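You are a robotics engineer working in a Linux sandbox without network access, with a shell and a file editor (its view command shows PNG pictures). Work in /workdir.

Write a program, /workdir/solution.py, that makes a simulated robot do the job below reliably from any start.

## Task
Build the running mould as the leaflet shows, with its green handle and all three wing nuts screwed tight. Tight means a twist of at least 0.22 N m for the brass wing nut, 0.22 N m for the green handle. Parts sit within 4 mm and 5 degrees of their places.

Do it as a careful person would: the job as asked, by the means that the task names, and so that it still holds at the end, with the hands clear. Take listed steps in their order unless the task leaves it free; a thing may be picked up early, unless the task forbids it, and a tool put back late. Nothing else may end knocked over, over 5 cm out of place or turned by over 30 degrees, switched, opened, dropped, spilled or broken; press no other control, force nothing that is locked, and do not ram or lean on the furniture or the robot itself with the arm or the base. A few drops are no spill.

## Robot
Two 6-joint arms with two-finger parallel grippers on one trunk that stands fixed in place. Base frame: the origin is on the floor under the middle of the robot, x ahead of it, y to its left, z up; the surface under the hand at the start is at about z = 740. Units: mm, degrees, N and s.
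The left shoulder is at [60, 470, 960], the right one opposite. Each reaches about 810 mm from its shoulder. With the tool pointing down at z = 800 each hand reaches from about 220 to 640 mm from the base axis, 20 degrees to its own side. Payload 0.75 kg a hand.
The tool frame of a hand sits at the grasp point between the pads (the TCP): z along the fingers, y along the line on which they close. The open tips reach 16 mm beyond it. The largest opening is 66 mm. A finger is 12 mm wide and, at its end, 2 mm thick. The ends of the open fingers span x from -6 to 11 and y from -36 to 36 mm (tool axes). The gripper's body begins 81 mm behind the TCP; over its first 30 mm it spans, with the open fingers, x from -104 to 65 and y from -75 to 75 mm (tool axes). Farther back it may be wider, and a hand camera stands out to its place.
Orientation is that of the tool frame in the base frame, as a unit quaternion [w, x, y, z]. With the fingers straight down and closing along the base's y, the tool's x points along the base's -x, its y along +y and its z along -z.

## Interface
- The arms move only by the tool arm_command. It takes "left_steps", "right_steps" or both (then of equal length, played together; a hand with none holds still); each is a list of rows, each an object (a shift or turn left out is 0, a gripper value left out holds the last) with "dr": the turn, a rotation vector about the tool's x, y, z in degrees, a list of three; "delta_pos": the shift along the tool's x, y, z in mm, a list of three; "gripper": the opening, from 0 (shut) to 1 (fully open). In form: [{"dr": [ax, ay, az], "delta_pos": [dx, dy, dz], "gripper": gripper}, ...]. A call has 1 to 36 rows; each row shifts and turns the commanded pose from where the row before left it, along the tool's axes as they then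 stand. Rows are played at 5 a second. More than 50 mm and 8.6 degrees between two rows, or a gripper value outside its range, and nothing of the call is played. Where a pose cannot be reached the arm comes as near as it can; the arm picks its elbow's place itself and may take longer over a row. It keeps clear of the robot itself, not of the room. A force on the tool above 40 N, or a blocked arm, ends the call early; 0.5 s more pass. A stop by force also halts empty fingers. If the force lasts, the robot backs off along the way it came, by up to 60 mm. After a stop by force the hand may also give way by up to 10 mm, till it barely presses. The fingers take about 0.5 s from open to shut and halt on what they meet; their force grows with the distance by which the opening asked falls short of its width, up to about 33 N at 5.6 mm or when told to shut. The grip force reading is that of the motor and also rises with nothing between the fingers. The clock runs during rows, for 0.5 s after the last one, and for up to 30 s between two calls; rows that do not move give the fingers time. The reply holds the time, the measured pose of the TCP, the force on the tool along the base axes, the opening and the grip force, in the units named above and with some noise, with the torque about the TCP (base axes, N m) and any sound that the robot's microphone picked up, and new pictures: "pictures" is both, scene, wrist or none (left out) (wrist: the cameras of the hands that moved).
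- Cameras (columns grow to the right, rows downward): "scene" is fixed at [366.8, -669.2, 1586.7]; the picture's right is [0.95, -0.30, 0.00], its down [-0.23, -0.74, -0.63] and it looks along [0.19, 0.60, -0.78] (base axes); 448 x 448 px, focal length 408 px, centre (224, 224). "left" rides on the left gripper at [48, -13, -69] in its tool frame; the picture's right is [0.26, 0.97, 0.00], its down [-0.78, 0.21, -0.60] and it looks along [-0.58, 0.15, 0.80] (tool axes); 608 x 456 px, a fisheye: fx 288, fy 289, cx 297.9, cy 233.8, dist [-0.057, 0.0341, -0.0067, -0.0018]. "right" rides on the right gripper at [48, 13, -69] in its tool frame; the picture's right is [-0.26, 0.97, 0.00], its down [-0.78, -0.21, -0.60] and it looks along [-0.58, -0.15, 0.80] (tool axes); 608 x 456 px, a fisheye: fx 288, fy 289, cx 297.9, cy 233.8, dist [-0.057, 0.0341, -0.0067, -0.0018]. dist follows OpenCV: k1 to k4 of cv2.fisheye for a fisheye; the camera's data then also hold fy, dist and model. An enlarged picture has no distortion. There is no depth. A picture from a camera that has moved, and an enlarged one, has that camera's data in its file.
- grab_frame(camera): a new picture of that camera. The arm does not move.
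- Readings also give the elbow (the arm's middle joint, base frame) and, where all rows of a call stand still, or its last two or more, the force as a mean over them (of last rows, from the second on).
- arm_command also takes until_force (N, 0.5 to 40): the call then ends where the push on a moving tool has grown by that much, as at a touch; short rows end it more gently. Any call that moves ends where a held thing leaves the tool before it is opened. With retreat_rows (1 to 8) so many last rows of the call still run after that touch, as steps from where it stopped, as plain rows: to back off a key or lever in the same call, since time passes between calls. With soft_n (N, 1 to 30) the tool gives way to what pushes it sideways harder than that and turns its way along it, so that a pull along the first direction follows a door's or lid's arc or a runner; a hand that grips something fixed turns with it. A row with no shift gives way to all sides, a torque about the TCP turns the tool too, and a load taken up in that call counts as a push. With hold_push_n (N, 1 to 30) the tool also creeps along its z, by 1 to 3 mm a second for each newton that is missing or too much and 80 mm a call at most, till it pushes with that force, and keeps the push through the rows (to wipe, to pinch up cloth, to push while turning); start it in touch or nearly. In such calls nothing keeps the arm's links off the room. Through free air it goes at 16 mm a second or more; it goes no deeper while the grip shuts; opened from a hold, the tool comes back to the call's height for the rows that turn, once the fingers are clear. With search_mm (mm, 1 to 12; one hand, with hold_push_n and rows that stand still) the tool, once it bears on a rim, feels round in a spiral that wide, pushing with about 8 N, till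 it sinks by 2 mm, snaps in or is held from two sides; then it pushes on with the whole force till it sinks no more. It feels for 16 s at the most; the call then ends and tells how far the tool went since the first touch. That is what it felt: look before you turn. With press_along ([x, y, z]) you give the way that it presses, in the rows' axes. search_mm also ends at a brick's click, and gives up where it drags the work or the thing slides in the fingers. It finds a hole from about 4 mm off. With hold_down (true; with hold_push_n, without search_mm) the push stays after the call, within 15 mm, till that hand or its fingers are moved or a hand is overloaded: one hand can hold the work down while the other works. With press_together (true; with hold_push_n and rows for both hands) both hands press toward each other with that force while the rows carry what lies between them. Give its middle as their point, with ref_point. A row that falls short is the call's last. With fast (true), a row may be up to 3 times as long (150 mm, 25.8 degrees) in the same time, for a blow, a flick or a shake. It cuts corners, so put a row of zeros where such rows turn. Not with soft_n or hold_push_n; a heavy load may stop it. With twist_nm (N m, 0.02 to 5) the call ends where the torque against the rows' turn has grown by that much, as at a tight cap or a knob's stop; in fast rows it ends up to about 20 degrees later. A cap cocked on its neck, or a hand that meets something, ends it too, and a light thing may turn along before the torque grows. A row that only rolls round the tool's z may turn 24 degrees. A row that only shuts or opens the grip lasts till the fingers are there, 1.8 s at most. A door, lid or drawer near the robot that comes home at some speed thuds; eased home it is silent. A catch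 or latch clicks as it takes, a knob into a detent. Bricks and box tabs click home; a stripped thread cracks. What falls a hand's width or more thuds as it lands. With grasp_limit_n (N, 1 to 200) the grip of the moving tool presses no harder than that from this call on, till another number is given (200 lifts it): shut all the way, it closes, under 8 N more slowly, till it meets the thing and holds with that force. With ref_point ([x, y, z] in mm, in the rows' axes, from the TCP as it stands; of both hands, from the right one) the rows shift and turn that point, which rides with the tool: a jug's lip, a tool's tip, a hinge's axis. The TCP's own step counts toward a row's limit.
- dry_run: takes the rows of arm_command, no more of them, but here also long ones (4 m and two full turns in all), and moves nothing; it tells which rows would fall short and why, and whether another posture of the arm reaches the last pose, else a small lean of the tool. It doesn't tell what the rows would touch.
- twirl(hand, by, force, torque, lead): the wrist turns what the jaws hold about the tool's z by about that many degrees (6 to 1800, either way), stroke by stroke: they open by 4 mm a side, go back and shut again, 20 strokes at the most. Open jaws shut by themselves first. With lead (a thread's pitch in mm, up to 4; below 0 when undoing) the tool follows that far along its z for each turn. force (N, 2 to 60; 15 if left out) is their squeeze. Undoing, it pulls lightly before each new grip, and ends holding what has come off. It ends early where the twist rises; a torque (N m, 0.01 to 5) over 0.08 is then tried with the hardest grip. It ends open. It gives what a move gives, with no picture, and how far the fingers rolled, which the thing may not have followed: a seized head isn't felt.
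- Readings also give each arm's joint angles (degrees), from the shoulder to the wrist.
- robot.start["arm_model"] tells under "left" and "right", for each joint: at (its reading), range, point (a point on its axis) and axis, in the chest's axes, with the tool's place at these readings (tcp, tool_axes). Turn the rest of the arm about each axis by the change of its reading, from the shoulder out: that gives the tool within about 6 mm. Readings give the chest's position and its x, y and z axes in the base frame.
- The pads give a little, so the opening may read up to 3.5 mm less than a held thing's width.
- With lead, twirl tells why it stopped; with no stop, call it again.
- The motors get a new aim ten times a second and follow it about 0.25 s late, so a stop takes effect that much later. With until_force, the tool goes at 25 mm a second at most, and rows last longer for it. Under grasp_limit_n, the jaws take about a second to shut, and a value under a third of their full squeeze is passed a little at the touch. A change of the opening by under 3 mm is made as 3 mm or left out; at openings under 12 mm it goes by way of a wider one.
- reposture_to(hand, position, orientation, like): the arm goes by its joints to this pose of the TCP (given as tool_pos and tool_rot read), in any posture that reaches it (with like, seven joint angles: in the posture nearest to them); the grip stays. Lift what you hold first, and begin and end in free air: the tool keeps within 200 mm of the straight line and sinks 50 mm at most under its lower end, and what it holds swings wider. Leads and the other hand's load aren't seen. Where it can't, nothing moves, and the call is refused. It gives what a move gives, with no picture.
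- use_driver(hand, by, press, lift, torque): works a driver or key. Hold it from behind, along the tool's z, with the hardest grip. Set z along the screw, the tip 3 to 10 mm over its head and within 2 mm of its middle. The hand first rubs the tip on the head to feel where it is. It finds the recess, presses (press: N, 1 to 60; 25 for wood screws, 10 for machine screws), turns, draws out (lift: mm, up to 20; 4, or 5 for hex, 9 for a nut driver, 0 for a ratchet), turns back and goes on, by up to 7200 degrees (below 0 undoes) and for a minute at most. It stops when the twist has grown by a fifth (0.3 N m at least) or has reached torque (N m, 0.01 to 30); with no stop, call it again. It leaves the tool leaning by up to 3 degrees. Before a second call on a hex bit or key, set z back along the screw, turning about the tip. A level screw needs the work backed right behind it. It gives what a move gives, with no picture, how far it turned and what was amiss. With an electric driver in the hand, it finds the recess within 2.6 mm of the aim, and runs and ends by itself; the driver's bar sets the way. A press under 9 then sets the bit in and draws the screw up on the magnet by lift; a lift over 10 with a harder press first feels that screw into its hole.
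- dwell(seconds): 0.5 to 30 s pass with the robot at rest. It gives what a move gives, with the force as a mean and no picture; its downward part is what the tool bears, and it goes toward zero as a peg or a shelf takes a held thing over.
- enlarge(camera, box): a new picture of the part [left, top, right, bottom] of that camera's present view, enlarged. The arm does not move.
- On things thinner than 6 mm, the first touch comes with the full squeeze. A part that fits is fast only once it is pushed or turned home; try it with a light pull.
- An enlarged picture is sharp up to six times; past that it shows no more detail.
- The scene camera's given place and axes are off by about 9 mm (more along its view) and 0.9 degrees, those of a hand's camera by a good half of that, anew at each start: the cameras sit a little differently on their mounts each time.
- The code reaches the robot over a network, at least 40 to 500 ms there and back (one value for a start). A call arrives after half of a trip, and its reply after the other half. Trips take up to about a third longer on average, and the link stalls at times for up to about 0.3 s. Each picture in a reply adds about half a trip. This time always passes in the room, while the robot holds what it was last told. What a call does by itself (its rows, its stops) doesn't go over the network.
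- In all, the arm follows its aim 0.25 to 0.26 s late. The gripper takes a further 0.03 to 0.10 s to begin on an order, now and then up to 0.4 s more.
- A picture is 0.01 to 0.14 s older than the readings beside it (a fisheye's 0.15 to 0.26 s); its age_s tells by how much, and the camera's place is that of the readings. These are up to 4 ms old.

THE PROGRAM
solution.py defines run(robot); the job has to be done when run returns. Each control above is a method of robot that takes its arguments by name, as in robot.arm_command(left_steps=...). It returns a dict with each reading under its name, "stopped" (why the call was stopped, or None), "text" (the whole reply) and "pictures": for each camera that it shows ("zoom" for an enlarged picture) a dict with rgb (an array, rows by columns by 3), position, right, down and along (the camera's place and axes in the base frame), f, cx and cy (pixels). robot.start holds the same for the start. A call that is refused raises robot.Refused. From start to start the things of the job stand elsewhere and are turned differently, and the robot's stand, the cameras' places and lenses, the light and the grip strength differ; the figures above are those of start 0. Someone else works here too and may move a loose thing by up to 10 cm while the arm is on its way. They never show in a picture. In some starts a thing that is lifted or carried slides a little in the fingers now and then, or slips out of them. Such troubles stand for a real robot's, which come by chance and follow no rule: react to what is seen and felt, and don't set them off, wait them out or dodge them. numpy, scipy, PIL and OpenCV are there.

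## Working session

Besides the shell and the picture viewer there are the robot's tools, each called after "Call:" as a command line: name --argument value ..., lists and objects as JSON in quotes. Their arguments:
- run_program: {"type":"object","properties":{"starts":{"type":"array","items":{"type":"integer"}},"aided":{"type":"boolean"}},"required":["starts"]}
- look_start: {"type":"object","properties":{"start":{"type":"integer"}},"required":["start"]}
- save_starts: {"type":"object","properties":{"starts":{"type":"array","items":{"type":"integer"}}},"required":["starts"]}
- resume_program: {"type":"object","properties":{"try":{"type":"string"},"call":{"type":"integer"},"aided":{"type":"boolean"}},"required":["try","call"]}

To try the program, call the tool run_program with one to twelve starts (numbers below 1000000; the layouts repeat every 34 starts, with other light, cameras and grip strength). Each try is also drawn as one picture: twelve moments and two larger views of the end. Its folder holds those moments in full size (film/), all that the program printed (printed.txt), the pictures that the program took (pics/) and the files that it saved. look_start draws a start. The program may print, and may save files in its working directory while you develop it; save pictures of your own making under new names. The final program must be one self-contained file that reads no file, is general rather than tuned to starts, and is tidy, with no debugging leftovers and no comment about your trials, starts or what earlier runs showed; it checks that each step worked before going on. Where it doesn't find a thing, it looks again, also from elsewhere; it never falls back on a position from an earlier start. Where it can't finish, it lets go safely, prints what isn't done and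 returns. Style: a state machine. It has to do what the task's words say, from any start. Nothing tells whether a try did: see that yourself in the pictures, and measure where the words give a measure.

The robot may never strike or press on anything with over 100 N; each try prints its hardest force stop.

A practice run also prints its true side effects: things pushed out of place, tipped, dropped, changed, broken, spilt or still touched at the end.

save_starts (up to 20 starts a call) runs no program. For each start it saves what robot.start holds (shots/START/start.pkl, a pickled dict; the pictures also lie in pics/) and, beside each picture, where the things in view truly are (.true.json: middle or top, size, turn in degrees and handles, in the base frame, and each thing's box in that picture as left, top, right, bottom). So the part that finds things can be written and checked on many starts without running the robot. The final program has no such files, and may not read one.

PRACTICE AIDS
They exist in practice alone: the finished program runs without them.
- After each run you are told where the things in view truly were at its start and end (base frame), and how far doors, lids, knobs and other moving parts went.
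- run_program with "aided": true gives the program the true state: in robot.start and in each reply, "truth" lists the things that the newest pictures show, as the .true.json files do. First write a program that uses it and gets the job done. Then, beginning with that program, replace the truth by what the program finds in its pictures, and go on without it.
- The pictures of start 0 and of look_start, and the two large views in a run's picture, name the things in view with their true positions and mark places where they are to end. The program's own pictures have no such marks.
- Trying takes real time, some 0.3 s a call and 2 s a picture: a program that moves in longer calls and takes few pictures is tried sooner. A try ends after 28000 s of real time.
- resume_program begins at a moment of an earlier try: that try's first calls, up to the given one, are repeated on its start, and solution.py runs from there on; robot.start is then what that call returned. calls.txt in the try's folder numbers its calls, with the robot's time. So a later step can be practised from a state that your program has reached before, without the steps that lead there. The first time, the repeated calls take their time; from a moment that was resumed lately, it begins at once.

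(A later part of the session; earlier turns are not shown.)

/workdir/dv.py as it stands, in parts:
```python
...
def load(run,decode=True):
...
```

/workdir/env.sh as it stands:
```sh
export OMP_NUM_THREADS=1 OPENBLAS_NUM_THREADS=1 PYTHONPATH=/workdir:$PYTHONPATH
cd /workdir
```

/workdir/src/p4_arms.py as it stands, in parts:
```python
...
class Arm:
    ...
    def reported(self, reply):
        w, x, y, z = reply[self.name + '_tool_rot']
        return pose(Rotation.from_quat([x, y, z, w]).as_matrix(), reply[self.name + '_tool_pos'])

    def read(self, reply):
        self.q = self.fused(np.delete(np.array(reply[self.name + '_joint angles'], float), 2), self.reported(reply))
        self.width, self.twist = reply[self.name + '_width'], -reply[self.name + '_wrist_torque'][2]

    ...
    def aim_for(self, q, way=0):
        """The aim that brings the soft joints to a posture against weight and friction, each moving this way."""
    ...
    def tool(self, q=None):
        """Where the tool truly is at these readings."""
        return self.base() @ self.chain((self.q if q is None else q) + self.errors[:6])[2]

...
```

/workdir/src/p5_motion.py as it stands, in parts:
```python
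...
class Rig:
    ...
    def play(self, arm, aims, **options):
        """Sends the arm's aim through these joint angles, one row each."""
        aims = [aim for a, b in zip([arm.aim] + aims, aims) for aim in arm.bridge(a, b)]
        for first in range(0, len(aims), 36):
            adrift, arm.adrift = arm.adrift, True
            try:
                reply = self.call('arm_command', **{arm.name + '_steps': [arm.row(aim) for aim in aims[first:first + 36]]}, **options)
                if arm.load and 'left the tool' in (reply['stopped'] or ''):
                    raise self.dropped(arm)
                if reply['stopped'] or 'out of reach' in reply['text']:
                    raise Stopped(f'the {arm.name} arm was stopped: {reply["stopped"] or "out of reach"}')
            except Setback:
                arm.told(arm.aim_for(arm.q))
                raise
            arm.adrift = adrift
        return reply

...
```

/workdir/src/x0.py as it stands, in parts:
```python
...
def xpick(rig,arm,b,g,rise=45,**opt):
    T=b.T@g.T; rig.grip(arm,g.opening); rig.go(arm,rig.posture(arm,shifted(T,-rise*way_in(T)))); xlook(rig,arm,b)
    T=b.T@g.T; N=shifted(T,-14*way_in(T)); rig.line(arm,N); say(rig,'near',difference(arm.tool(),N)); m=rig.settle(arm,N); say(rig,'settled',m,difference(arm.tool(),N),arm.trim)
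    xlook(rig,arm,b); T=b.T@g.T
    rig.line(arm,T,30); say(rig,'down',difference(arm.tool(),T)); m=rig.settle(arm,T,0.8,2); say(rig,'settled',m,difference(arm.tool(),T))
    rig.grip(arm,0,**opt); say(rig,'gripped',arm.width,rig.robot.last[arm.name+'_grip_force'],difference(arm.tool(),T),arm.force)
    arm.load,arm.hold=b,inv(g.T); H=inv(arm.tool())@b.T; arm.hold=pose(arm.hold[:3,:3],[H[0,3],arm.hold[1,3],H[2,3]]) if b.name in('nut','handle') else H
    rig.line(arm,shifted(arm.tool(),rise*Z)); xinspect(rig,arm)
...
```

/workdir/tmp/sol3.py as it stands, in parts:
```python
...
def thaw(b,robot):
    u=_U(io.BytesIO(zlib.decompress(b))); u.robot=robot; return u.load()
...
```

```bash
. /workdir/env.sh; cd /workdir; cat src/p7_planning.py
```

```text
# ---------------------------------------------------------------- grasps and the order of moves

class Grasp:
    """The tool's pose in a part's frame. Only a final grasp can put the part in its place."""

    def __init__(self, contact, approach, closing, depth, width, final, cost):
        self.T = frame(approach, closing, contact) @ pose(None, [-PAD_X, 0, depth - TIP])
        self.width, self.final, self.cost = width, final, cost
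        self.opening = min(width + 17, OPEN)

    def at(self, T):
        grasp = copy.copy(self)
        grasp.T = T
        return grasp


def fan(contact, approach, closing, depth, width, tilts, final=False, cost=0.0):
    """Grasps at one place, tilted about the line on which the fingers close, either way round."""
    return [Grasp(contact, rmat(tilt * closing) @ approach, way * closing, depth, width, final, cost + abs(tilt) / 200)
            for tilt in tilts for way in (1, -1)]


def on_axis(height, depth, width):
    """Grasps from above with the part's axis on that of the wrist."""
    return [Grasp([0, way * PAD_X, height], -Z, way * X, depth, width, True, 0) for way in (1, -1)]


TILTS = (0, -15, 15, -30, 30, -45, 45, -57, 57)
GRASPS = dict(
    slipper=fan([4, 0, 10], -Z, Y, 5, 50, TILTS, True) + fan([19, 0, 29], -Z, Y, 7, 44, TILTS, True, 0.2),
    stock=fan([0, 10, 58], -Z, X, 12, 18, TILTS[:5], True) + fan([0, 55, 58], -Z, X, 12, 18, TILTS)
    + [g for side in (-X, X) for g in fan([0, 83, 52.5], side, Z, 5, 35, (0, -30, 30), cost=0.5)],
    brace=fan([0, 0, 8], -Z, Y, 4.5, 24, TILTS[:5], True) + fan([0, 0, 8.5], -Z, Y, 4, 24, TILTS[5:], True)
    + [g for x in (-55, 55) for g in fan([x, 0, 8], -Z, Y, 4.2, 24, (0, -25, 25, -45, 45), cost=0.7)]
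    + [g for side in (-Y, Y) for g in fan([30, 0, 5.8], side, Z, 7, 11.6, (0, -30, 30), cost=0.5)],
    nut=on_axis(15, 9, 41) + fan([0, 0, 14.6], -Z, X, 3.6, 41, (-45, 45, -135, 135))
    + fan([0, 0, 14.6], -Z, X, 4.5, 41, (-65, 65, -90, 90, -115, 115)) + fan([0, 0, 14.6], -Z, X, 3, 41, (-35, 35, -145, 145), cost=0.3)
    + fan([0, 1, 5], -Y, Z, 3, 11, TILTS[:5], cost=1)
    + [g for side in (-1, 1) for g in fan([13.5 * side, 0, 10.5], -Y, unit([side, 0, -1]), 4, 10, (38 * side, 48 * side), cost=1.5)],
    handle=on_axis(32, 9, 36) + fan([0, 0, 32], -Z, X, 8, 36, (-22, 22, -38, 38, -52, 52, -77, 77, -105, 105, -125, 125))
    + fan([0, 0, 22], -Y, Z, 5, 44, TILTS, cost=0.7)
    + [g for side in (-1, 1) for g in fan([0, 0, 32], -Y, unit([side, 0, 0.5]), 6, 39, (-35 * side, -42 * side, 42 * side, 55 * side), cost=1.5)],
    template=[g for y in (60, 82, 104) for g in fan([0, y, 64], -Z, X, 6, 23, TILTS, True, abs(y - 82) / 100)]
    + [g for y, z in ((63, 50.8), (82, 52), (101, 50.8)) for g in fan([10.5, y, z], -X, Z, 7.5, 41, (0, -20, 20, -40, 40))]
    + [g for y in (55, 82, 109) for g in fan([-10.5, y, 64], X, Z, 9, 16, (0, -20, 20, -40, 40), cost=abs(y - 82) / 100)]
    + [g for y in (60, 104) for g in fan([0, y, 62], Z, X, 5, 23, (0, -20, 20, -40, 40))])


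@functools.cache
def crowding(name, grasp):
    """A cost for how near the part comes to the hand's camera."""
    room = SHAPES[name].distance(apply(grasp.T, [[48, 0, -69]]))[0]
    return 3 * ramp(room, 65, 20) ** 2 if room > 15 else np.inf


def dislike(rig, body, grasp):
    """What speaks against a grasp wherever the part lies."""
    return grasp.cost + crowding(body.name, grasp) + 2 * rig.failures[body, grasp]


def way_in(T):
    """The direction in which open fingers come down on a part without touching it."""
    return unit(T[..., :3, 1] * T[..., 2:3, 1] - Z)


def backed(T, by, aloft=False):
    """The tool so far back on its way to a part that lies on the bench or is held aloft."""
    return shifted(T, -by * np.where(np.asarray(aloft)[..., None], T[..., :3, 2], way_in(T)))


RISE = 45.0
COMFORT = np.array([30, 9, 30, 50, 30, 45])


def leeway(q):
    return np.minimum(q - LIMITS[:, 0], LIMITS[:, 1] - q)


def strain(arm, tools, aloft=False, fine=False):
    """How awkward it is for the arm to come down to these tool poses; inf where it cannot. Fine work needs a bent elbow."""
    q, above = arm.postures(tools), arm.postures(backed(tools, RISE, aloft))
    cost = (ramp(leeway(q), COMFORT, 0) ** 2).sum(-1) + (np.abs(q - above).max(-1) / 40) ** 2 + (q[..., 3] / 170) ** 2
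    cost = cost + fine * (np.maximum(65 - q[..., 2], 0) / 18) ** 2
    return np.where(np.isfinite(cost) & (leeway(q) > 1.5).all(-1), cost, np.inf)


def grasp_strain(arm, grasp, poses, aloft=False, fine=False):
    """The strain of a grasp on a part at these poses; inf where the fingers would meet the bench."""
    tools, cost = poses @ grasp.T, np.full(len(poses), np.inf)
    aloft, fine = np.broadcast_arrays(aloft, fine, cost)[:2]
    heights = (tools[:, 2, :3] @ hand_shape(round(grasp.opening)).corners.T).min(1) + tools[:, 2, 3] - BENCH
    usable = (heights > 0.3) & (aloft | (np.abs(tools[:, 2, 1]) < 0.75))
    cost[usable] = strain(arm, tools[usable], aloft[usable], fine[usable])
    return cost


def tightness(arm, T, opening, bodies, ghosts=(), aloft=False, part=None):
    """A cost for how near the hand comes to things on its way to a pose; inf if it is too near, or meets the part it is after."""
    least = FAR
    for back in (0, 20, RISE):
        tool = backed(T, back, aloft)
        q, hand = arm.postures(tool), arm.hand(tool, opening)
        if np.isnan(q).any() or part and separation(hand, part) < 1.5:
            return np.inf
        least = min(least, room(arm, q, [hand], bodies) - back / 10,
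                    *(min(separation(hand, ghost), limb_gap(arm.limbs(q), ghost)) - 18 for ghost in ghosts))
    return 2 * ramp(least, 10, 1) ** 2 if least > 1 else np.inf


def aliases(body):
    """The poses that a part has as well; a round part's x axis is made level."""
    if body.name != 'handle':
        return np.array([body.T, body.T @ pose(rx(180), [0, 0, 11.6])][:2 if body.name == 'brace' else 1])
    axis = body.T[:3, 2]
    if abs(axis[2]) > 0.9:
        return np.array([body.T @ pose(rz(yaw)) for yaw in range(0, 180, 15)])
    return frame(axis, Z, body.T[:3, 3])[None]


def picking_cost(rig, body, others):
    """The cost of the easiest grasp on a part as it lies among others."""
    poses, best = aliases(body), np.inf
    options = [(cost + dislike(rig, body, grasp), arm, T, grasp) for arm in rig.arms for grasp in GRASPS[body.name]
               for cost, T in zip(grasp_strain(arm, grasp, poses), poses)]
    for cost, arm, T, grasp in sorted(options, key=lambda option: option[0]):
        if cost < best:
            best = min(best, cost + tightness(arm, T @ grasp.T, grasp.opening, others, part=body.at(T)))
    return best


GRID = 5.0
GRID_SIZE = ((WORK_AREA[1] - WORK_AREA[0]) / GRID).astype(int) + 40


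def cells(points):
    return np.clip(np.rint((points[..., :2] - WORK_AREA[0]) / GRID).astype(np.int32) + 20, 0, GRID_SIZE - 1)


def look_up(table):
    return lambda points: table[tuple(np.moveaxis(cells(points), -1, 0))]


def heights(solids):
    """A map of the bench with the tops of these convex solids."""
    table = np.zeros(GRID_SIZE, np.float32)
    for corners in sorted(solids, key=lambda corners: corners[:, 2].max()):
        cv2.fillConvexPoly(table, cv2.convexHull(cells(corners)[:, ::-1].copy()), corners[:, 2].max())
    return table


def skyline(bodies, ghosts):
    """A function of places on the bench: how high a hand has to stay there."""
    tables = [cv2.dilate(heights([apply(body.T, hull) for body in group for hull in body.shape.hulls]), disc(size)) + margin
              for group, size, margin in ((bodies, 3, 3), (ghosts, 9, 20))]
    return look_up(np.maximum(*tables))


def free_room(bench, bodies):
    """Functions of places on the bench: how far from its rim, and how far from these bodies."""
    masks = heights([bench.corners]) > 0, heights([apply(body.T, body.shape.corners) for body in bodies]) == 0
    return [look_up(GRID * np.minimum(cv2.distanceTransform(mask.astype(np.uint8), cv2.DIST_L2, 5), 100)) for mask in masks]


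def spread(poses, points):
    """These points at each of these poses."""
    return points @ poses[:, :3, :3].transpose(0, 2, 1) + poses[:, None, :3, 3]


def lying_about(shape, turns, step):
    """Poses all over the near part of the bench."""
    places = np.mgrid[220:640:step, -560:561:step, :1].reshape(3, -1).T
    return np.vstack([shifted(np.repeat(resting(shape, R, np.zeros(2))[None], len(places), 0), places) for R in turns])


STABLE = dict(slipper=[np.eye(3)], stock=[np.eye(3)], brace=[np.eye(3)], nut=[np.eye(3), rx(90)],
              handle=[np.eye(3), rx(77)], template=[ry(90), ry(-69)])


def set_downs(rig, body, lies):
    """Poses in which a part may be put down in one of these lies, and a cost for the lack of room there."""
    poses = lying_about(body.shape, [rz(yaw) @ R for R in lies for yaw in range(0, 360, 30)], 40)
    rim, things = free_room(rig.bench, rig.others(body) + rig.reserved + [TRUNK])
    points = spread(poses, probes(body.name)[1][:30])
    rim, things = rim(points).min(1), things(points).min(1)
    cost = 1.5 * ramp(things, 100, 10) ** 2 + ramp(rim, 50, 10) ** 2 + norm(poses[:, :2, 3] - body.centre[:2]) / 700
    return poses[(rim > 15) & (things > 15)], cost[(rim > 15) & (things > 15)]


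@functools.cache
def meeting_poses(name):
    """Poses in the air between the arms, where one hand may take a part from the other."""
    turns = Rotation.random(900, rng=0).as_matrix()
    places = np.random.default_rng(0).uniform([300, -50, BENCH + 170], [460, 50, BENCH + 240], (len(turns), 3))
    return np.array([pose(R, p - R @ SHAPES[name].centre) for R, p in zip(turns, places)])


@functools.cache
def clash(giving, taking):
    """A cost for how close two hands come with these grasps on one part."""
    if not taking.final:
        return np.inf
    giver, taker = (Body('', hand_shape(round(g.opening)), g.T) for g in (giving, taking))
    least = min(separation(giver.at(shifted(giver.T, -a * giver.T[:3, 2])), taker.at(shifted(taker.T, -b * taker.T[:3, 2])))
                for a, b in ((0, 0), (20, 0), (0, 20)))
    return 2 * ramp(least, 25, 6) ** 2 if least > 6 else np.inf


START, GOAL, DOWN, AIR = range(4)
OVERHEAD = dict(slipper=45 * Z, stock=86 * Z, template=90 * Z + 40 * X, brace=56 * Z, nut=35 * Z, handle=35 * Z)
PASSING = dict(template=2, brace=2, stock=2, nut=6)
DEAD_END = 20.0
Step = collections.namedtuple('Step', 'arm kind T grasp')


class Plan:
    """The cheapest chain of grasps, set-downs and handovers that takes a part to one of its goals.

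    Each step is an arm with a grasp on the part at a pose. Collisions are checked only along the
    cheapest chain, and then the search is repeated, till a chain holds. Ghosts are what will stand
    on the bench when the part is needed, and some parts will be gone by then. A plan that puts the
    part aside is carried out before that, and ends at its first set-down.
    """

    def __init__(self, rig, body, goals, goal_costs=0.0, ghosts=(), aside=False, gone=()):
        self.rig, self.body, self.ghosts, self.aside, self.gone = rig, body, ghosts, aside, gone
        self.holder = next((k for k, arm in enumerate(rig.arms) if arm.load is body), None)
        self.grasps = GRASPS[body.name] + [arm.grasp for arm in rig.arms if arm.load is body]
        downs, down_costs = set_downs(rig, body, STABLE[body.name])
        groups = [aliases(body), np.array(goals), downs,
                  meeting_poses(body.name)[:None if body.name in PASSING else 0]]
        self.poses, self.kind = np.vstack(groups), np.repeat(range(4), [len(group) for group in groups])
        self.extra = np.zeros(len(self.poses))
        self.extra[self.kind == GOAL], self.extra[self.kind == DOWN] = goal_costs, down_costs
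        self.cost = np.empty((2, len(self.poses), len(self.grasps)), np.float32)
        goal, overhead = self.kind == GOAL, groups[GOAL] @ pose(None, OVERHEAD[body.name])
        for (k, arm), (index, grasp) in itertools.product(enumerate(rig.arms), enumerate(self.grasps)):
            cost = grasp_strain(arm, grasp, self.poses, self.kind == AIR, goal & (body.name != 'slipper'))
            cost[goal] += np.where(grasp.final & (leeway(arm.postures(overhead @ grasp.T)) > 3).all(1), 0, np.inf)
            self.cost[k, :, index] = cost + (dislike(rig, body, grasp) if grasp in GRASPS[body.name] else 0)
        self.prune()
        self.checked = set()
        self.total, self.steps = self.search()

    def prune(self):
        """Rules out the set-downs at which the hand would plainly be among other things."""
        roof = skyline(self.rig.others(self.body, *self.gone) + [TRUNK], self.ghosts)
        for index, grasp in enumerate(self.grasps):
            nodes = np.flatnonzero((self.kind == DOWN) & np.isfinite(self.cost[..., index]).any(0))
            points = spread(self.poses[nodes] @ grasp.T, hand_shape(round(grasp.opening)).skin[::20])
            self.cost[:, nodes[(points[..., 2] < roof(points)).any(1)], index] = np.inf

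    def cheapest(self):
        """The cheapest chain as far as is known: its cost, and the arm, pose and grasp of each step, as numbers."""
        count, cost = len(GRASPS[self.body.name]), self.cost
        ends, air = np.flatnonzero((self.kind == GOAL) | (self.kind == DOWN)), np.flatnonzero(self.kind == AIR)
        passing = np.full((2, len(self.grasps), count), np.inf)
        for (k, given), taken in itertools.product(np.argwhere(np.isfinite(cost[:, air]).any(1)), range(count)):
            passing[k, given, taken] = PASSING[self.body.name] + clash(self.grasps[given], self.grasps[taken])
            if np.isfinite(passing[k, given, taken]):
                passing[k, given, taken] += (cost[k, air, given] + cost[1 - k, air, taken]).min()
        lying = np.where(self.kind == GOAL, self.extra, np.inf)
        for last in [False] * 3 + [True]:
            if last and self.aside:
                lying = np.where(self.kind == DOWN, np.minimum(lying, self.extra + DEAD_END), np.inf)
            putting = (cost[:, ends] + lying[ends, None]).min(1)
            once = np.minimum(putting, (passing + putting[::-1, None, :count]).min(2))
            holding = np.minimum(putting, (passing + once[::-1, None, :count]).min(2))
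            taking = self.extra + 2 + (cost + holding[:, None])[..., :count].min((0, 2))
            lying = np.where(self.kind == START if last else self.kind != GOAL, taking, lying)

        def take(node):
            k, index = np.unravel_index((cost[:, node] + holding)[:, :count].argmin(), (2, count))
            return k, node, index

        if self.holder is None:
            chain = [take(lying[self.kind == START].argmin())]
            total = lying[chain[0][1]]
        else:
            chain, total = [(self.holder, 0, count)], holding[self.holder, count]
        while np.isfinite(total) and len(chain) < 12:
            k, _, index = chain[-1]
            if holding[k, index] < putting[k, index]:
                taken = (passing[k, index] + once[1 - k, :count]).argmin()
                node = air[(cost[k, air, index] + cost[1 - k, air, taken]).argmin()]
                chain += [(k, node, index), (1 - k, node, taken)]
                continue
            node = ends[(cost[k, ends, index] + lying[ends]).argmin()]
            chain.append((k, node, index))
            if self.kind[node] == GOAL or self.aside:
                return total, chain[self.holder is not None:]
            chain.append(take(node))
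        return np.inf, []

    def tightness(self, k, node, index):
        grasp, kind = self.grasps[index], self.kind[node]
        if self.ghosts and kind == GOAL:
            return 0.0
        return tightness(self.rig.arms[k], self.poses[node] @ grasp.T, grasp.opening, self.rig.others(self.body, *self.gone),
                         self.ghosts if kind == DOWN or not self.aside else (), kind == AIR,
                         self.body.at(self.poses[node]) if grasp in GRASPS[self.body.name] else None)

    def search(self):
        """The cost and the steps of the cheapest chain that holds; no steps if there is none."""
        for _ in range(150):
            (total, chain), before = self.cheapest(), self.cost.copy()
            first = self.holder is None and not self.checked
            starts = [tuple(step) for step in np.argwhere(np.isfinite(self.cost[:, self.kind == START]))] if first else []
            for step in set(chain + starts) - self.checked:
                self.cost[step] += self.tightness(*step)
                self.checked.add(step)
            for given, taken in zip(chain, chain[1:]):
                if self.kind[given[1]] == AIR == self.kind[taken[1]] and not self.can_meet(given, taken):
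                    self.cost[:, given[1]] = np.inf
            if all(self.cost[step] < before[step] + 0.1 for step in chain):
                return total, [Step(self.rig.arms[k], self.kind[node], self.poses[node], self.grasps[index]) for k, node, index in chain]
        return np.inf, []

    def can_meet(self, *steps):
        (giver, p), (taker, q) = ((self.rig.arms[k], self.rig.arms[k].postures(self.poses[node] @ self.grasps[index].T))
                                  for k, node, index in steps)
        return min(norm(giver.limbs(p)[:, None] - taker.limbs(q)).min() - 2 * LIMB, limb_gap(giver.limbs(p), taker.hand(taker.tool(q))),
                   limb_gap(taker.limbs(q), giver.hand(giver.tool(p)))) > 30


def touches(spots, tilts):
    """Tool poses, leaning at random between these tilts, in which shut fingertips touch one of the spots from above."""
    random = np.random.default_rng(0)
    while True:
        T = pose(rz(random.uniform(0, 360)) @ ry(180 - random.uniform(*tilts)) @ rz(random.uniform(0, 360))) @ pose(None, [-PAD_X, 0, -TIP])
        yield shifted(T, spots[random.integers(len(spots))] - apply(T, hand_shape(0).corners)[:, 2].min() * Z)


FACES = dict(slipper=[[-60, 0, 17.6], [60, 0, 17.6]], stock=[[-9, 55, 50], [9, 55, 50]], brace=[[0, 0, 0], [0, 0, 11.6], [0, 12, 6]],
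             template=[[11.5, 83, 50], [9.5, 83, 43], [0, 75, 70], [0, 75, 72]], nut=[[0, 7, 4.6]])


def best_slide(rig, body):
    """The arm, the pose of its fingertips on a part, and the shift by which they slide it to where a hand can take it."""
    if body.name not in FACES:
        return None
    others, shifts, shares = rig.others(body), [], np.linspace(0, 1, 7)
    apart = np.array([separation(body, other) for other in others])
    for by in np.vstack([circle(length, 16) for length in (50, 80, 120, 160)]):
        way = [body.at(shifted(body.T, share * by)) for share in shares[1:]]
        clear = all((np.array([separation(twin, other) for other in others]) > np.minimum(apart + 0.2 * share * norm(by) - 1, 18)).all()
                    for twin, share in zip(way, shares[1:]))
        if clear and rig.bench.distance(apply(way[-1].T, body.shape.corners) + Z).max() < -10:
            barred = ramp(min((separation(way[-1], ghost) for ghost in rig.reserved), default=FAR), FAR, 20)
            shifts.append((picking_cost(rig, way[-1], others) + 2 * barred + norm(by) / 150, by))
    spots = apply(body.T, FACES[body.name])
    tools = np.array(list(itertools.islice(touches(spots[spots[:, 2].argmax()][None], (0, 60)), 600)))
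    for cost, by in sorted((shift for shift in shifts if np.isfinite(shift[0])), key=lambda shift: shift[0])[:8]:
        options = [(cost, arm, T) for arm in rig.arms
                   for cost, T in zip(sum(strain(arm, shifted(tools, share * by), fine=True) for share in (0, 0.5, 1)), tools)]
        for cost, arm, T in sorted((option for option in options if np.isfinite(option[0])), key=lambda option: option[0])[:80]:
            if separation(arm.hand(shifted(T, 8 * Z), 0), body) > 3 and all(
                    tightness(arm, shifted(T, share * by), 0, others) < 0.5 for share in shares[::2]):
                return arm, T, by
    return None


# ---------------------------------------------------------------- where the parts belong

State = enum.Enum('State', 'SURVEY PREPARE SLIPPER STOCK TEMPLATE HANDLE LOW_BRACE HIGH_BRACE LOW_NUT HIGH_NUT STOCK_NUT '
                           'CHECK RECOVER GIVE_UP DONE')
Place = collections.namedtuple('Place', 'part stud seats')
Stud = collections.namedtuple('Stud', 'part top')
STUDS = dict(centre=Stud('slipper', [*CENTRE_STUD, 78.9]), low=Stud('slipper', [*LOW_STUD, 90.8]),
             high=Stud('slipper', [*HIGH_STUD, 102.8]), stock=Stud('stock', [*(STOCK_STUD - CENTRE_STUD), 102.7]))


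def seats(spot, z, yaws=(0,)):
    return np.array([pose(rz(yaw), [*spot, z]) for yaw in yaws])


def brace_seats(post, stud, z):
    return seats((post + stud)[:2] / 2, z, azimuth(stud - post) + np.array([0, 180]))


ANY_WAY = range(0, 360, 30)
PLACES = {
    State.SLIPPER: Place('slipper', None, seats((0, 0), 0)),
    State.STOCK: Place('stock', 'centre', seats(CENTRE_STUD, 0)),
    State.TEMPLATE: Place('template', 'centre', seats(CENTRE_STUD, 0)),
    State.HANDLE: Place('handle', 'centre', seats(CENTRE_STUD, 72, ANY_WAY)),
    State.LOW_BRACE: Place('brace', 'low', brace_seats(LOW_STUD, STOCK_STUD, 71.8)),
    State.HIGH_BRACE: Place('brace', 'high', brace_seats(HIGH_STUD, STOCK_STUD, 83.8)),
    State.LOW_NUT: Place('nut', 'low', seats(LOW_STUD, 83.6, ANY_WAY)),
    State.HIGH_NUT: Place('nut', 'high', seats(HIGH_STUD, 95.6, ANY_WAY)),
    State.STOCK_NUT: Place('nut', 'stock', seats(STOCK_STUD, 95.6, ANY_WAY))}
SCREWS = ('handle', 'nut')
ELBOW_ROOM = 24.0


def ghosts(site, before=None):
    """The mould as it will stand on a site before this step, or in the end."""
    return [Body(place.part, SHAPES[place.part], site @ place.seats[0])
            for state, place in PLACES.items() if before is None or state.value < before.value]


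@functools.cache
def props(state):
    """Tool poses, in the slipper's frame, in which shut fingertips hold the mould down while a hand turns this screw."""
    mould = ghosts(np.eye(4), State(state.value + 1))
    turning = Shape().lathe(0, 0, [(45, 0), (65, 75)]).lathe(0, 0, [(100, 85), (100, 400)]).done(20)
    mould.append(Body('', turning, shifted(mould[-1].T, 15 * Z * (state is State.HANDLE))))
    spots = [[x, y, 17.6] for x in (-64, 64) for y in (-10, 10)]
    if state is State.HANDLE:
        spots += [[x, y, top] for x, top in ((-117, 71.8), (117, 83.8)) for y in (-12, 12)]
    else:
        spots += [[0, -35, 70], [0, 75, 72]] + [apply(body.T, [x, 0, 11.6]) for body in mould if body.name == 'brace' for x in (-50, 0, 50)]

    def clear(T):
        hands = [Body('', hand_shape(0), backed(shifted(T, rise * Z), back, True)) for rise, back in ((6, 0), (12, 25), (12, RISE))]
        return all(separation(hand, body) > 5 and apply(hand.T, hand.shape.corners)[:, 2].min() > 15 for hand in hands for body in mould)

    return np.array(list(itertools.islice(filter(clear, touches(spots, (15, 58))), 300)))


def upright_strain(arm, places):
    """The strain of standing straight above these places with the wrist's roll in mid range."""
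    outward = unit((places - arm.shoulder) * [1, 1, 0])
    tools = np.zeros((len(places), 4, 4))
    tools[:, :3], tools[:, 3, 3] = np.stack([-outward, np.cross(Z, outward), 0 * outward - Z, places], 2), 1
    return strain(arm, tools, fine=True)


def screwing_strain(rig, sites, state, held):
    """How awkward it is on each site for one arm to turn a screw, and for the other to hold the mould if it is to be held."""
    screws, costs = spread(sites, PLACES[state].seats[:1, :3, 3] + (37 if state is State.HANDLE else 22) * Z)[:, 0], []
    for arm in rig.arms:
        costs.append(2 * upright_strain(arm, screws))
        able = np.isfinite(costs[-1])
        if held and able.any():
            costs[-1][able] += np.min([strain(rig.other(arm), sites[able] @ T, True) for T in props(state)[:150]], 0)
    return np.minimum(*costs)


def sites(rig, slipper):
    """Unlike poses for the slipper at which the arms can build the mould, and their rough costs; the best first."""
    poses = np.vstack([[slipper.T], lying_about(slipper.shape, [rz(yaw) for yaw in range(0, 360, 10)], 20)])
    cost = np.r_[0, 2 + norm(poses[1:, :2, 3] - slipper.T[:2, 3]) / 700]
    base = np.mgrid[-130:131:20, -25:26:50, :1].reshape(3, -1).T
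    outline = np.vstack([base, np.mgrid[-9:10:18, -46:176:17, :1].reshape(3, -1).T])
    rim, fixtures = (f(spread(poses, outline)).min(1) for f in free_room(rig.bench, [b for b in rig.bodies if b.name not in GRASPS]))
    cost = cost + np.where((rim > 10) & (fixtures > 35), 2 * ramp(rim, 35, 10) ** 2 + 3 * ramp(fixtures, 110, 35) ** 2, np.inf)
    poses, cost = poses[np.isfinite(cost)], cost[np.isfinite(cost)]
    for body in rig.others(slipper):
        if body.name in GRASPS:
            apart = free_room(rig.bench, [body])[1](spread(poses, base if body.name == 'stock' else outline)).min(1)
            cost = cost + np.where(apart < ELBOW_ROOM + GRID, 5 if body.name == 'template' else 3, 1.5 * ramp(apart, 90, ELBOW_ROOM) ** 2)
    screws = [state for state, place in PLACES.items() if place.part in SCREWS]
    bound = cost + sum(screwing_strain(rig, poses, state, False) for state in screws)
    best = np.argsort(bound)[:min(3000, np.isfinite(bound).sum())]
    poses, cost = poses[best], cost[best] + sum(screwing_strain(rig, poses[best], state, True) for state in screws)
    for name in ('stock', 'template', 'brace'):
        for place, body in zip([place for place in PLACES.values() if place.part == name], rig.named(name)):
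            handed = name == 'template' and body.T[2, 2] < 0.8
            cost = cost + np.min([strain(arm, poses @ place.seats[0] @ grasp.T, fine=True) + dislike(rig, body, grasp)
                                  + (2 + 2 * handed) * ((arm.side * body.T[1, 3] > 0) != handed)
                                  for arm in rig.arms for grasp in GRASPS[name] if grasp.final], 0)
    best = []
    for index in np.argsort(cost)[:np.isfinite(cost).sum()]:
        if len(best) < 12 and all((np.array(gap(poses[index], poses[other])) > (45, 25)).any() for other in best):
            best.append(index)
    return poses[best], cost[best]
```

```bash
. /workdir/env.sh; cd /workdir; cat > t_h3.py <<'E'
import sys
from lib import *
L=dv.load(sys.argv[1],False)
for r in sys.argv[2:]:
  a,b=map(int,r.split('-'))
  for d in L:
    if a<=d['_n']<=b:
        t={x['name']:x for x in d.get('truth') or []}
        g=lambda k:(*t[k]['centre'],t[k]['yaw'],t[k].get('tilt')) if k in t else None
        st=[k[0]+str(len(v)) for k,v in d['_kw'].items() if 'steps' in k]
        if d['_name']!='grab_frame': print(d['_n'],*st,'L',d.get('left_tool_pos'),d.get('left_force'),'R',d.get('right_force'),d.get('right_wrist_torque'),d.get('right_joint angles',[0])[-1],g('mould slipper'),(d.get('stopped') or '')[:60])
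E
timeout 100 python t_h3.py 040_start3 636-636 643-662 855-859 959-963| cut -c1-190; ls runs/040_start3/pics | tail -3; cat sv.py | head -30
```

```text
636 r36 L [227.3, 566.5, 1067.9] [-0.4, 0.7, 0.4] R [1.5, 2.6, 1.8] [0.02, 0.41, -0.15] -14.2 (337.0, -90.0, 791.0, -101.0, 0) stopped in row 17 (right hand): the torque grew by the amoun
643 l3 L [227.1, 566.4, 1067.9] [0.3, -0.1, -0.4] R [0.7, 1.7, 0.6] [-0.06, -0.01, -0.04] -164.0 (337.0, -91.0, 791.0, -101.0, 0) 
644 l24 L [378.9, 65.6, 883.9] [0.5, -0.6, -0.8] R [1.3, 0.9, -0.2] [-0.07, 0.04, -0.04] -164.0 (337.0, -91.0, 791.0, -101.0, 0) 
645 l13 L [357.7, 35.5, 857.0] [-2.0, 1.0, -0.5] R [1.3, 1.1, 0.0] [-0.05, 0.02, -0.01] -164.0 (337.0, -91.0, 791.0, -101.0, 0) 
646 l9 L [359.1, 34.5, 846.0] [1.4, -0.1, -0.3] R [-0.1, 1.3, -0.4] [-0.02, -0.02, -0.01] -164.0 (337.0, -91.0, 791.0, -101.0, 0) 
647 l6 L [359.6, 35.2, 841.8] [-0.2, 0.1, 1.5] R [0.6, 0.6, 0.1] [-0.04, -0.02, 0.01] -164.0 (337.0, -91.0, 791.0, -101.0, 0) 
648 r1 L [359.6, 35.3, 841.7] [-1.4, 0.1, 2.7] R [0.6, 1.3, -0.1] [-0.04, -0.03, -0.01] -164.0 (337.0, -91.0, 791.0, -101.0, 0) 
650 r13 L [359.5, 35.3, 841.1] [-0.8, 0.4, 1.4] R [0.1, 0.9, 0.2] [-0.07, 0.03, -0.01] -166.1 (337.0, -91.0, 791.0, -101.0, 0) 
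651 r1 L [359.5, 35.3, 840.9] [-0.4, 0.7, 1.0] R [2.1, 1.0, -0.2] [-0.07, 0.02, -0.03] -166.1 (337.0, -91.0, 791.0, -101.0, 0) 
653 r3 L [359.4, 35.4, 840.7] [-0.4, 0.2, 1.2] R [1.3, 2.1, -0.1] [0.01, 0.18, 0.04] -166.2 (336.0, -90.0, 791.0, -101.0, 0) 
654 r3 L [359.4, 35.5, 840.3] [0.0, -0.3, 1.3] R [-0.6, -1.4, 0.4] [0.26, -0.04, 0.15] -159.0 (336.0, -90.0, 791.0, -102.0, 0) 
655 r3 L [359.3, 35.6, 840.1] [-1.3, 0.4, 1.3] R [-0.4, -0.4, -0.4] [-0.01, -0.05, 0.24] -151.3 (336.0, -90.0, 791.0, -104.0, 0) 
656 r3 L [359.2, 35.6, 840.0] [-1.8, 0.8, 1.6] R [-2.7, -4.1, -0.3] [0.4, -0.03, 0.23] -143.2 (336.0, -89.0, 791.0, -112.0, 0) 
657 r3 L [359.2, 35.7, 839.8] [-0.9, -0.1, 1.6] R [-1.6, -3.5, -0.5] [0.34, -0.08, 0.24] -135.1 (337.0, -89.0, 791.0, -118.0, 0) 
658 r3 L [359.0, 35.7, 839.9] [0.3, 0.6, 1.5] R [-0.2, -1.1, -0.1] [0.2, -0.04, 0.17] -126.8 (338.0, -88.0, 791.0, -126.0, 0) 
659 r3 L [359.0, 35.7, 839.7] [-1.3, 1.1, 1.1] R [-2.0, -2.3, 0.1] [0.25, -0.04, 0.12] -118.6 (339.0, -87.0, 791.0, -134.0, 0) 
660 r3 L [359.0, 35.8, 839.6] [-0.2, 0.6, 1.3] R [1.9, 1.8, 0.0] [-0.14, 0.0, 0.31] -111.4 (341.0, -87.0, 791.0, -141.0, 0) 
661 r3 L [358.9, 35.8, 839.5] [-0.8, -0.5, 1.1] R [2.0, 1.5, 0.1] [-0.04, -0.08, 0.18] -103.2 (342.0, -87.0, 791.0, -149.0, 0) 
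662 r3 L [358.9, 35.8, 839.4] [-1.5, 0.8, -0.8] R [2.1, 0.7, -0.2] [-0.04, 0.01, 0.28] -95.1 (343.0, -86.0, 791.0, -157.0, 0) 
855 l3 L [227.2, 567.0, 1068.4] [0.1, 0.3, 0.0] R [0.0, 0.2, 0.1] [0.01, -0.03, 0.0] -159.0 (342.0, -90.0, 791.0, -157.0, 0) 
856 l25 L [472.4, 9.9, 886.3] [11.2, -6.6, -0.5] R [0.2, -0.3, -0.7] [0.01, -0.05, 0.01] -159.0 (342.0, -90.0, 791.0, -157.0, 0) 
857 l11 L [455.1, -19.9, 858.9] [9.2, -5.9, -0.3] R [0.0, 0.6, -0.2] [0.01, -0.03, -0.01] -159.0 (342.0, -90.0, 791.0, -157.0, 0) 
858 l8 L [454.6, -19.2, 848.6] [-6.0, 4.4, -1.4] R [-0.1, 0.3, 0.1] [0.02, -0.01, 0.01] -159.0 (342.0, -90.0, 791.0, -157.0, 0) 
859 l6 L [454.1, -17.5, 841.0] [2.6, -0.9, 2.4] R [-0.4, 0.4, 0.5] [0.02, -0.02, 0.03] -159.0 (342.0, -90.0, 791.0, -157.0, 0) 
959 l4 L [450.8, -19.2, 857.3] [6.6, -4.5, -0.9] R [0.7, 1.1, -0.4] [-0.04, -0.02, -0.05] -165.7 (342.0, -90.0, 791.0, -156.0, 0) 
960 l4 L [451.3, -19.1, 857.4] [8.8, -6.4, -1.2] R [0.3, 1.0, -0.4] [-0.06, 0.02, -0.03] -165.7 (342.0, -90.0, 791.0, -156.0, 0) 
961 l4 L [450.8, -18.8, 856.6] [9.8, -6.9, -2.1] R [2.0, 0.3, -0.2] [0.0, -0.07, -0.03] -165.7 (342.0, -90.0, 791.0, -156.0, 0) 
962 l8 L [450.9, -19.2, 849.8] [7.4, -5.7, -0.9] R [0.1, 1.4, -0.2] [-0.05, -0.03, 0.0] -165.7 (342.0, -90.0, 791.0, -156.0, 0) 
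963 l6 L [447.5, -16.5, 840.2] [0.5, 0.2, 0.1] R [0.3, 1.1, -0.7] [0.01, -0.02, -0.02] -165.7 (342.0, -90.0, 791.0, -156.0, 0) 
991_right.png
994_right.json
994_right.png
"""python sv.py RUN n1 n2 ... : draws the views of these calls with the state that followed"""
from lib import *
run=sys.argv[1]; L=dv.load(run); ims=[]; ns=[int(n) for n in sys.argv[2:] if n[0]!='-']; raw='-r' in sys.argv
for n in ns:
    v,rig=view_at(L,n)
    later=[d for d in L if d['_n']==n+1]
    if later: rig=thaw(later[0]['_before'],None)
    for a in rig.arms:
        if a.load: a.load.T=a.tool(v.q if a.name==v.arm.name else None)@a.hold
    im=draw(v,[] if raw else [b for b in rig.bodies if b.name!='leaflet'],k=2)
    if v.lens is not None and '-f' not in sys.argv: im=im[150:850,250:950]
    ims.append(cv2.resize(im,(700,int(700*im.shape[0]/im.shape[1])),interpolation=cv2.INTER_AREA))
dv.save('tmp/a.png',ims,2 if len(ims)<5 else 3,1.0 if len(ims)<5 else 0.72,ns)
```

```bash
. /workdir/env.sh; cd /workdir; cat > t_h4.py <<'E'
import sys
from lib import *
L=dv.load(sys.argv[1],False); D={d['_n']:d for d in L}
k=int(sys.argv[2])
for n in map(int,sys.argv[3:]):
    d=D[n]; rig=thaw(D[n+1]['_before'],None); a=rig.arms[k]
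    rows=d['_kw'].get(a.name+'_steps')
    print(n,np.sum([r['delta_pos'] for r in rows],0) if rows else '',a.push,'q',a.q,'aim-q',a.aim-a.q,'free sag',(lambda b:(setattr(b,'push',0),b.aim_for(b.q)-b.q)[1])(copy.copy(a)),'tool',a.tool()[:3,3],d[a.name+'_force'])
E
timeout 100 python t_h4.py 040_start3 0 645 646 647 648 661 858 859; timeout 100 python t_h4.py 040_start3 1 418 419 420 421 ; timeout 100 python sv.py 040_start3 649 652; ls runs/040_start3/film | head -20
```

```text
645 [ 2.5  1.2 46.1] 0.0 q [ 36.92  41.66  85.59  66.14  67.28 -61.25] aim-q [-0.04  0.29 -0.75  0.65 -0.39 -1.19] free sag [ 0.   -1.27 -0.5   0.31  0.12  0.  ] tool [351.07  38.37 853.81] [-2.0, 1.0, -0.5]
646 [4.9 8.2 5.8] 14.0 q [ 36.93  43.11  85.3   66.74  66.62 -62.49] aim-q [ 0.   -0.14 -0.21 -0.17 -0.46 -0.29] free sag [ 0.   -1.28 -0.5   0.31  0.13  0.  ] tool [352.34  37.28 843.03] [1.4, -0.1, -0.3]
647 [6.7 8.1 5.3] 14.0 q [ 36.93  43.42  85.35  66.53  66.14 -62.86] aim-q [ 0.   -0.46 -0.27  0.04  0.01  0.07] free sag [ 0.   -1.28 -0.5   0.31  0.13  0.  ] tool [352.88  37.92 838.82] [-0.2, 0.1, 1.5]
648  14.0 q [ 36.92  43.41  85.4   66.53  66.12 -62.87] aim-q [ 0.01 -0.45 -0.32  0.03  0.03  0.09] free sag [ 0.   -1.28 -0.49  0.31  0.13  0.  ] tool [352.81  38.08 838.74] [-1.4, 0.1, 2.7]
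661  14.0 q [ 36.93  43.59  85.5   66.52  66.07 -62.89] aim-q [ 0.   -0.63 -0.42  0.04  0.09  0.11] free sag [ 0.   -1.28 -0.49  0.3   0.13  0.  ] tool [352.19  38.58 836.6 ] [-0.8, -0.5, 1.1]
858 [-8.3 -3.5  6.5] 14.0 q [ 36.52  63.8   39.82  54.87  75.82 106.21] aim-q [ 0.   -0.18 -0.11 -0.35 -0.13 -0.29] free sag [ 0.   -1.51 -0.58  0.3   0.04  0.  ] tool [449.72 -15.97 843.01] [-6.0, 4.4, -1.4]
859 [-17.3  -2.    9.4] 0.0 q [ 36.52  63.94  40.73  54.52  75.2  105.71] aim-q [-0.   -2.62 -0.69  0.07  0.79  1.  ] free sag [ 0.   -1.51 -0.58  0.29  0.04  0.  ] tool [449.11 -14.16 835.56] [2.6, -0.9, 2.4]
418 [-0.1  0.  -0.1] 0.0 q [  52.54   31.52   83.7     1.48   64.78 -154.21] aim-q [ 0.09 -1.18 -0.42 -0.04  0.02 -0.01] free sag [ 0.   -1.18 -0.52  0.05  0.07  0.  ] tool [347.07 -83.42 855.48] [1.0, 1.0, -0.4]
419 [0. 0. 0.] 12.0 q [  52.62   31.51   83.72    1.3    64.71 -154.19] aim-q [ 0.   -0.16  0.03  0.03 -0.04  0.  ] free sag [ 0.   -1.18 -0.52  0.05  0.07  0.  ] tool [347.08 -83.21 855.45] [1.9, 2.5, 0.3]
420 [-3.4  2.4 10.7] 12.0 q [  52.62   31.52   83.72    1.3    64.71 -154.19] aim-q [  0.    -0.17   0.03   0.03  -0.03 314.19] free sag [ 0.   -1.18 -0.52  0.05  0.07  0.  ] tool [347.07 -83.22 855.37] [-1.7, -2.2, 5.6]
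421 [0. 0. 0.] 0.0 q [ 52.63  31.61  83.8    1.32  64.6  159.3 ] aim-q [ 0.   -1.18 -0.51 -0.02  0.07  0.  ] free sag [ 0.   -1.18 -0.51 -0.02  0.07  0.  ] tool [346.85 -83.35 854.25] [1.1, 0.2, 6.3]
00_659s.png
01_734s.png
02_818s.png
03_864s.png
04_963s.png
05_1073s.png
06_1191s.png
07_1320s.png
08_1467s.png
09_1546s.png
10_1717s.png
11_1842s.png
```

```bash
. /workdir/env.sh; cd /workdir; cat > t_h5.py <<'E'
import sys
from lib import *
L=dv.load(sys.argv[1],False); D={d['_n']:d for d in L}
k=int(sys.argv[2])
for r in sys.argv[3:]:
  a_,b_=map(int,r.split('-'))
  for n in range(a_,b_+1):
    d=D[n]
    if d['_name']!='arm_command': continue
    try: a=thaw(d['_before'],None).arms[k]
    except Exception as e: print(n,e); continue
    a.read(d); M=np.array(d[a.name+'_wrist_torque'])
    print(n,'Mz',M[2],'axial %.2f'%(-M@a.reported(d)[:3,2]),'defl %.2f'%(a.side*(a.aim[5]-a.q[5])),'q6 %.1f'%a.q[5],a.width,d[a.name+'_grip_force'],len(d['_kw'].get(a.name+'_steps',[])))
E
timeout 100 python t_h5.py 040_start3 1 421-421 430-430 440-440 448-450 653-662; ls runs | grep -E '03[3-5]'
```

```text
421 Mz 0.14 axial 0.14 defl 0.70 q6 159.3 34.3 32.1 17
430 Mz 0.12 axial 0.12 defl 0.26 q6 159.7 34.1 32.2 17
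440 Mz 0.09 axial 0.09 defl 0.59 q6 159.4 34.3 31.9 1
448 Mz -0.19 axial -0.19 defl 125.11 q6 34.9 34.1 32.3 36
449 Mz -0.04 axial -0.04 defl 0.70 q6 34.2 34.1 32.0 6
450 Mz -0.01 axial -0.01 defl 0.70 q6 34.2 56.2 0.0 3
653 Mz 0.04 axial 0.04 defl -0.13 q6 -166.2 34.3 32.3 3
654 Mz 0.15 axial 0.16 defl 0.66 q6 -159.0 34.3 32.5 3
655 Mz 0.24 axial 0.24 defl 0.95 q6 -151.2 34.3 31.7 3
656 Mz 0.23 axial 0.24 defl 0.87 q6 -143.2 34.3 32.2 3
657 Mz 0.24 axial 0.25 defl 0.82 q6 -135.1 34.3 32.0 3
658 Mz 0.17 axial 0.17 defl 0.47 q6 -126.8 34.3 32.1 3
659 Mz 0.12 axial 0.12 defl 0.27 q6 -118.6 34.3 32.1 3
660 Mz 0.31 axial 0.31 defl 1.09 q6 -111.4 34.3 31.9 3
661 Mz 0.18 axial 0.18 defl 0.91 q6 -103.2 34.3 32.1 3
662 Mz 0.28 axial 0.28 defl 0.81 q6 -95.1 34.3 32.1 3
033_start0
034_start0
035_start0
```

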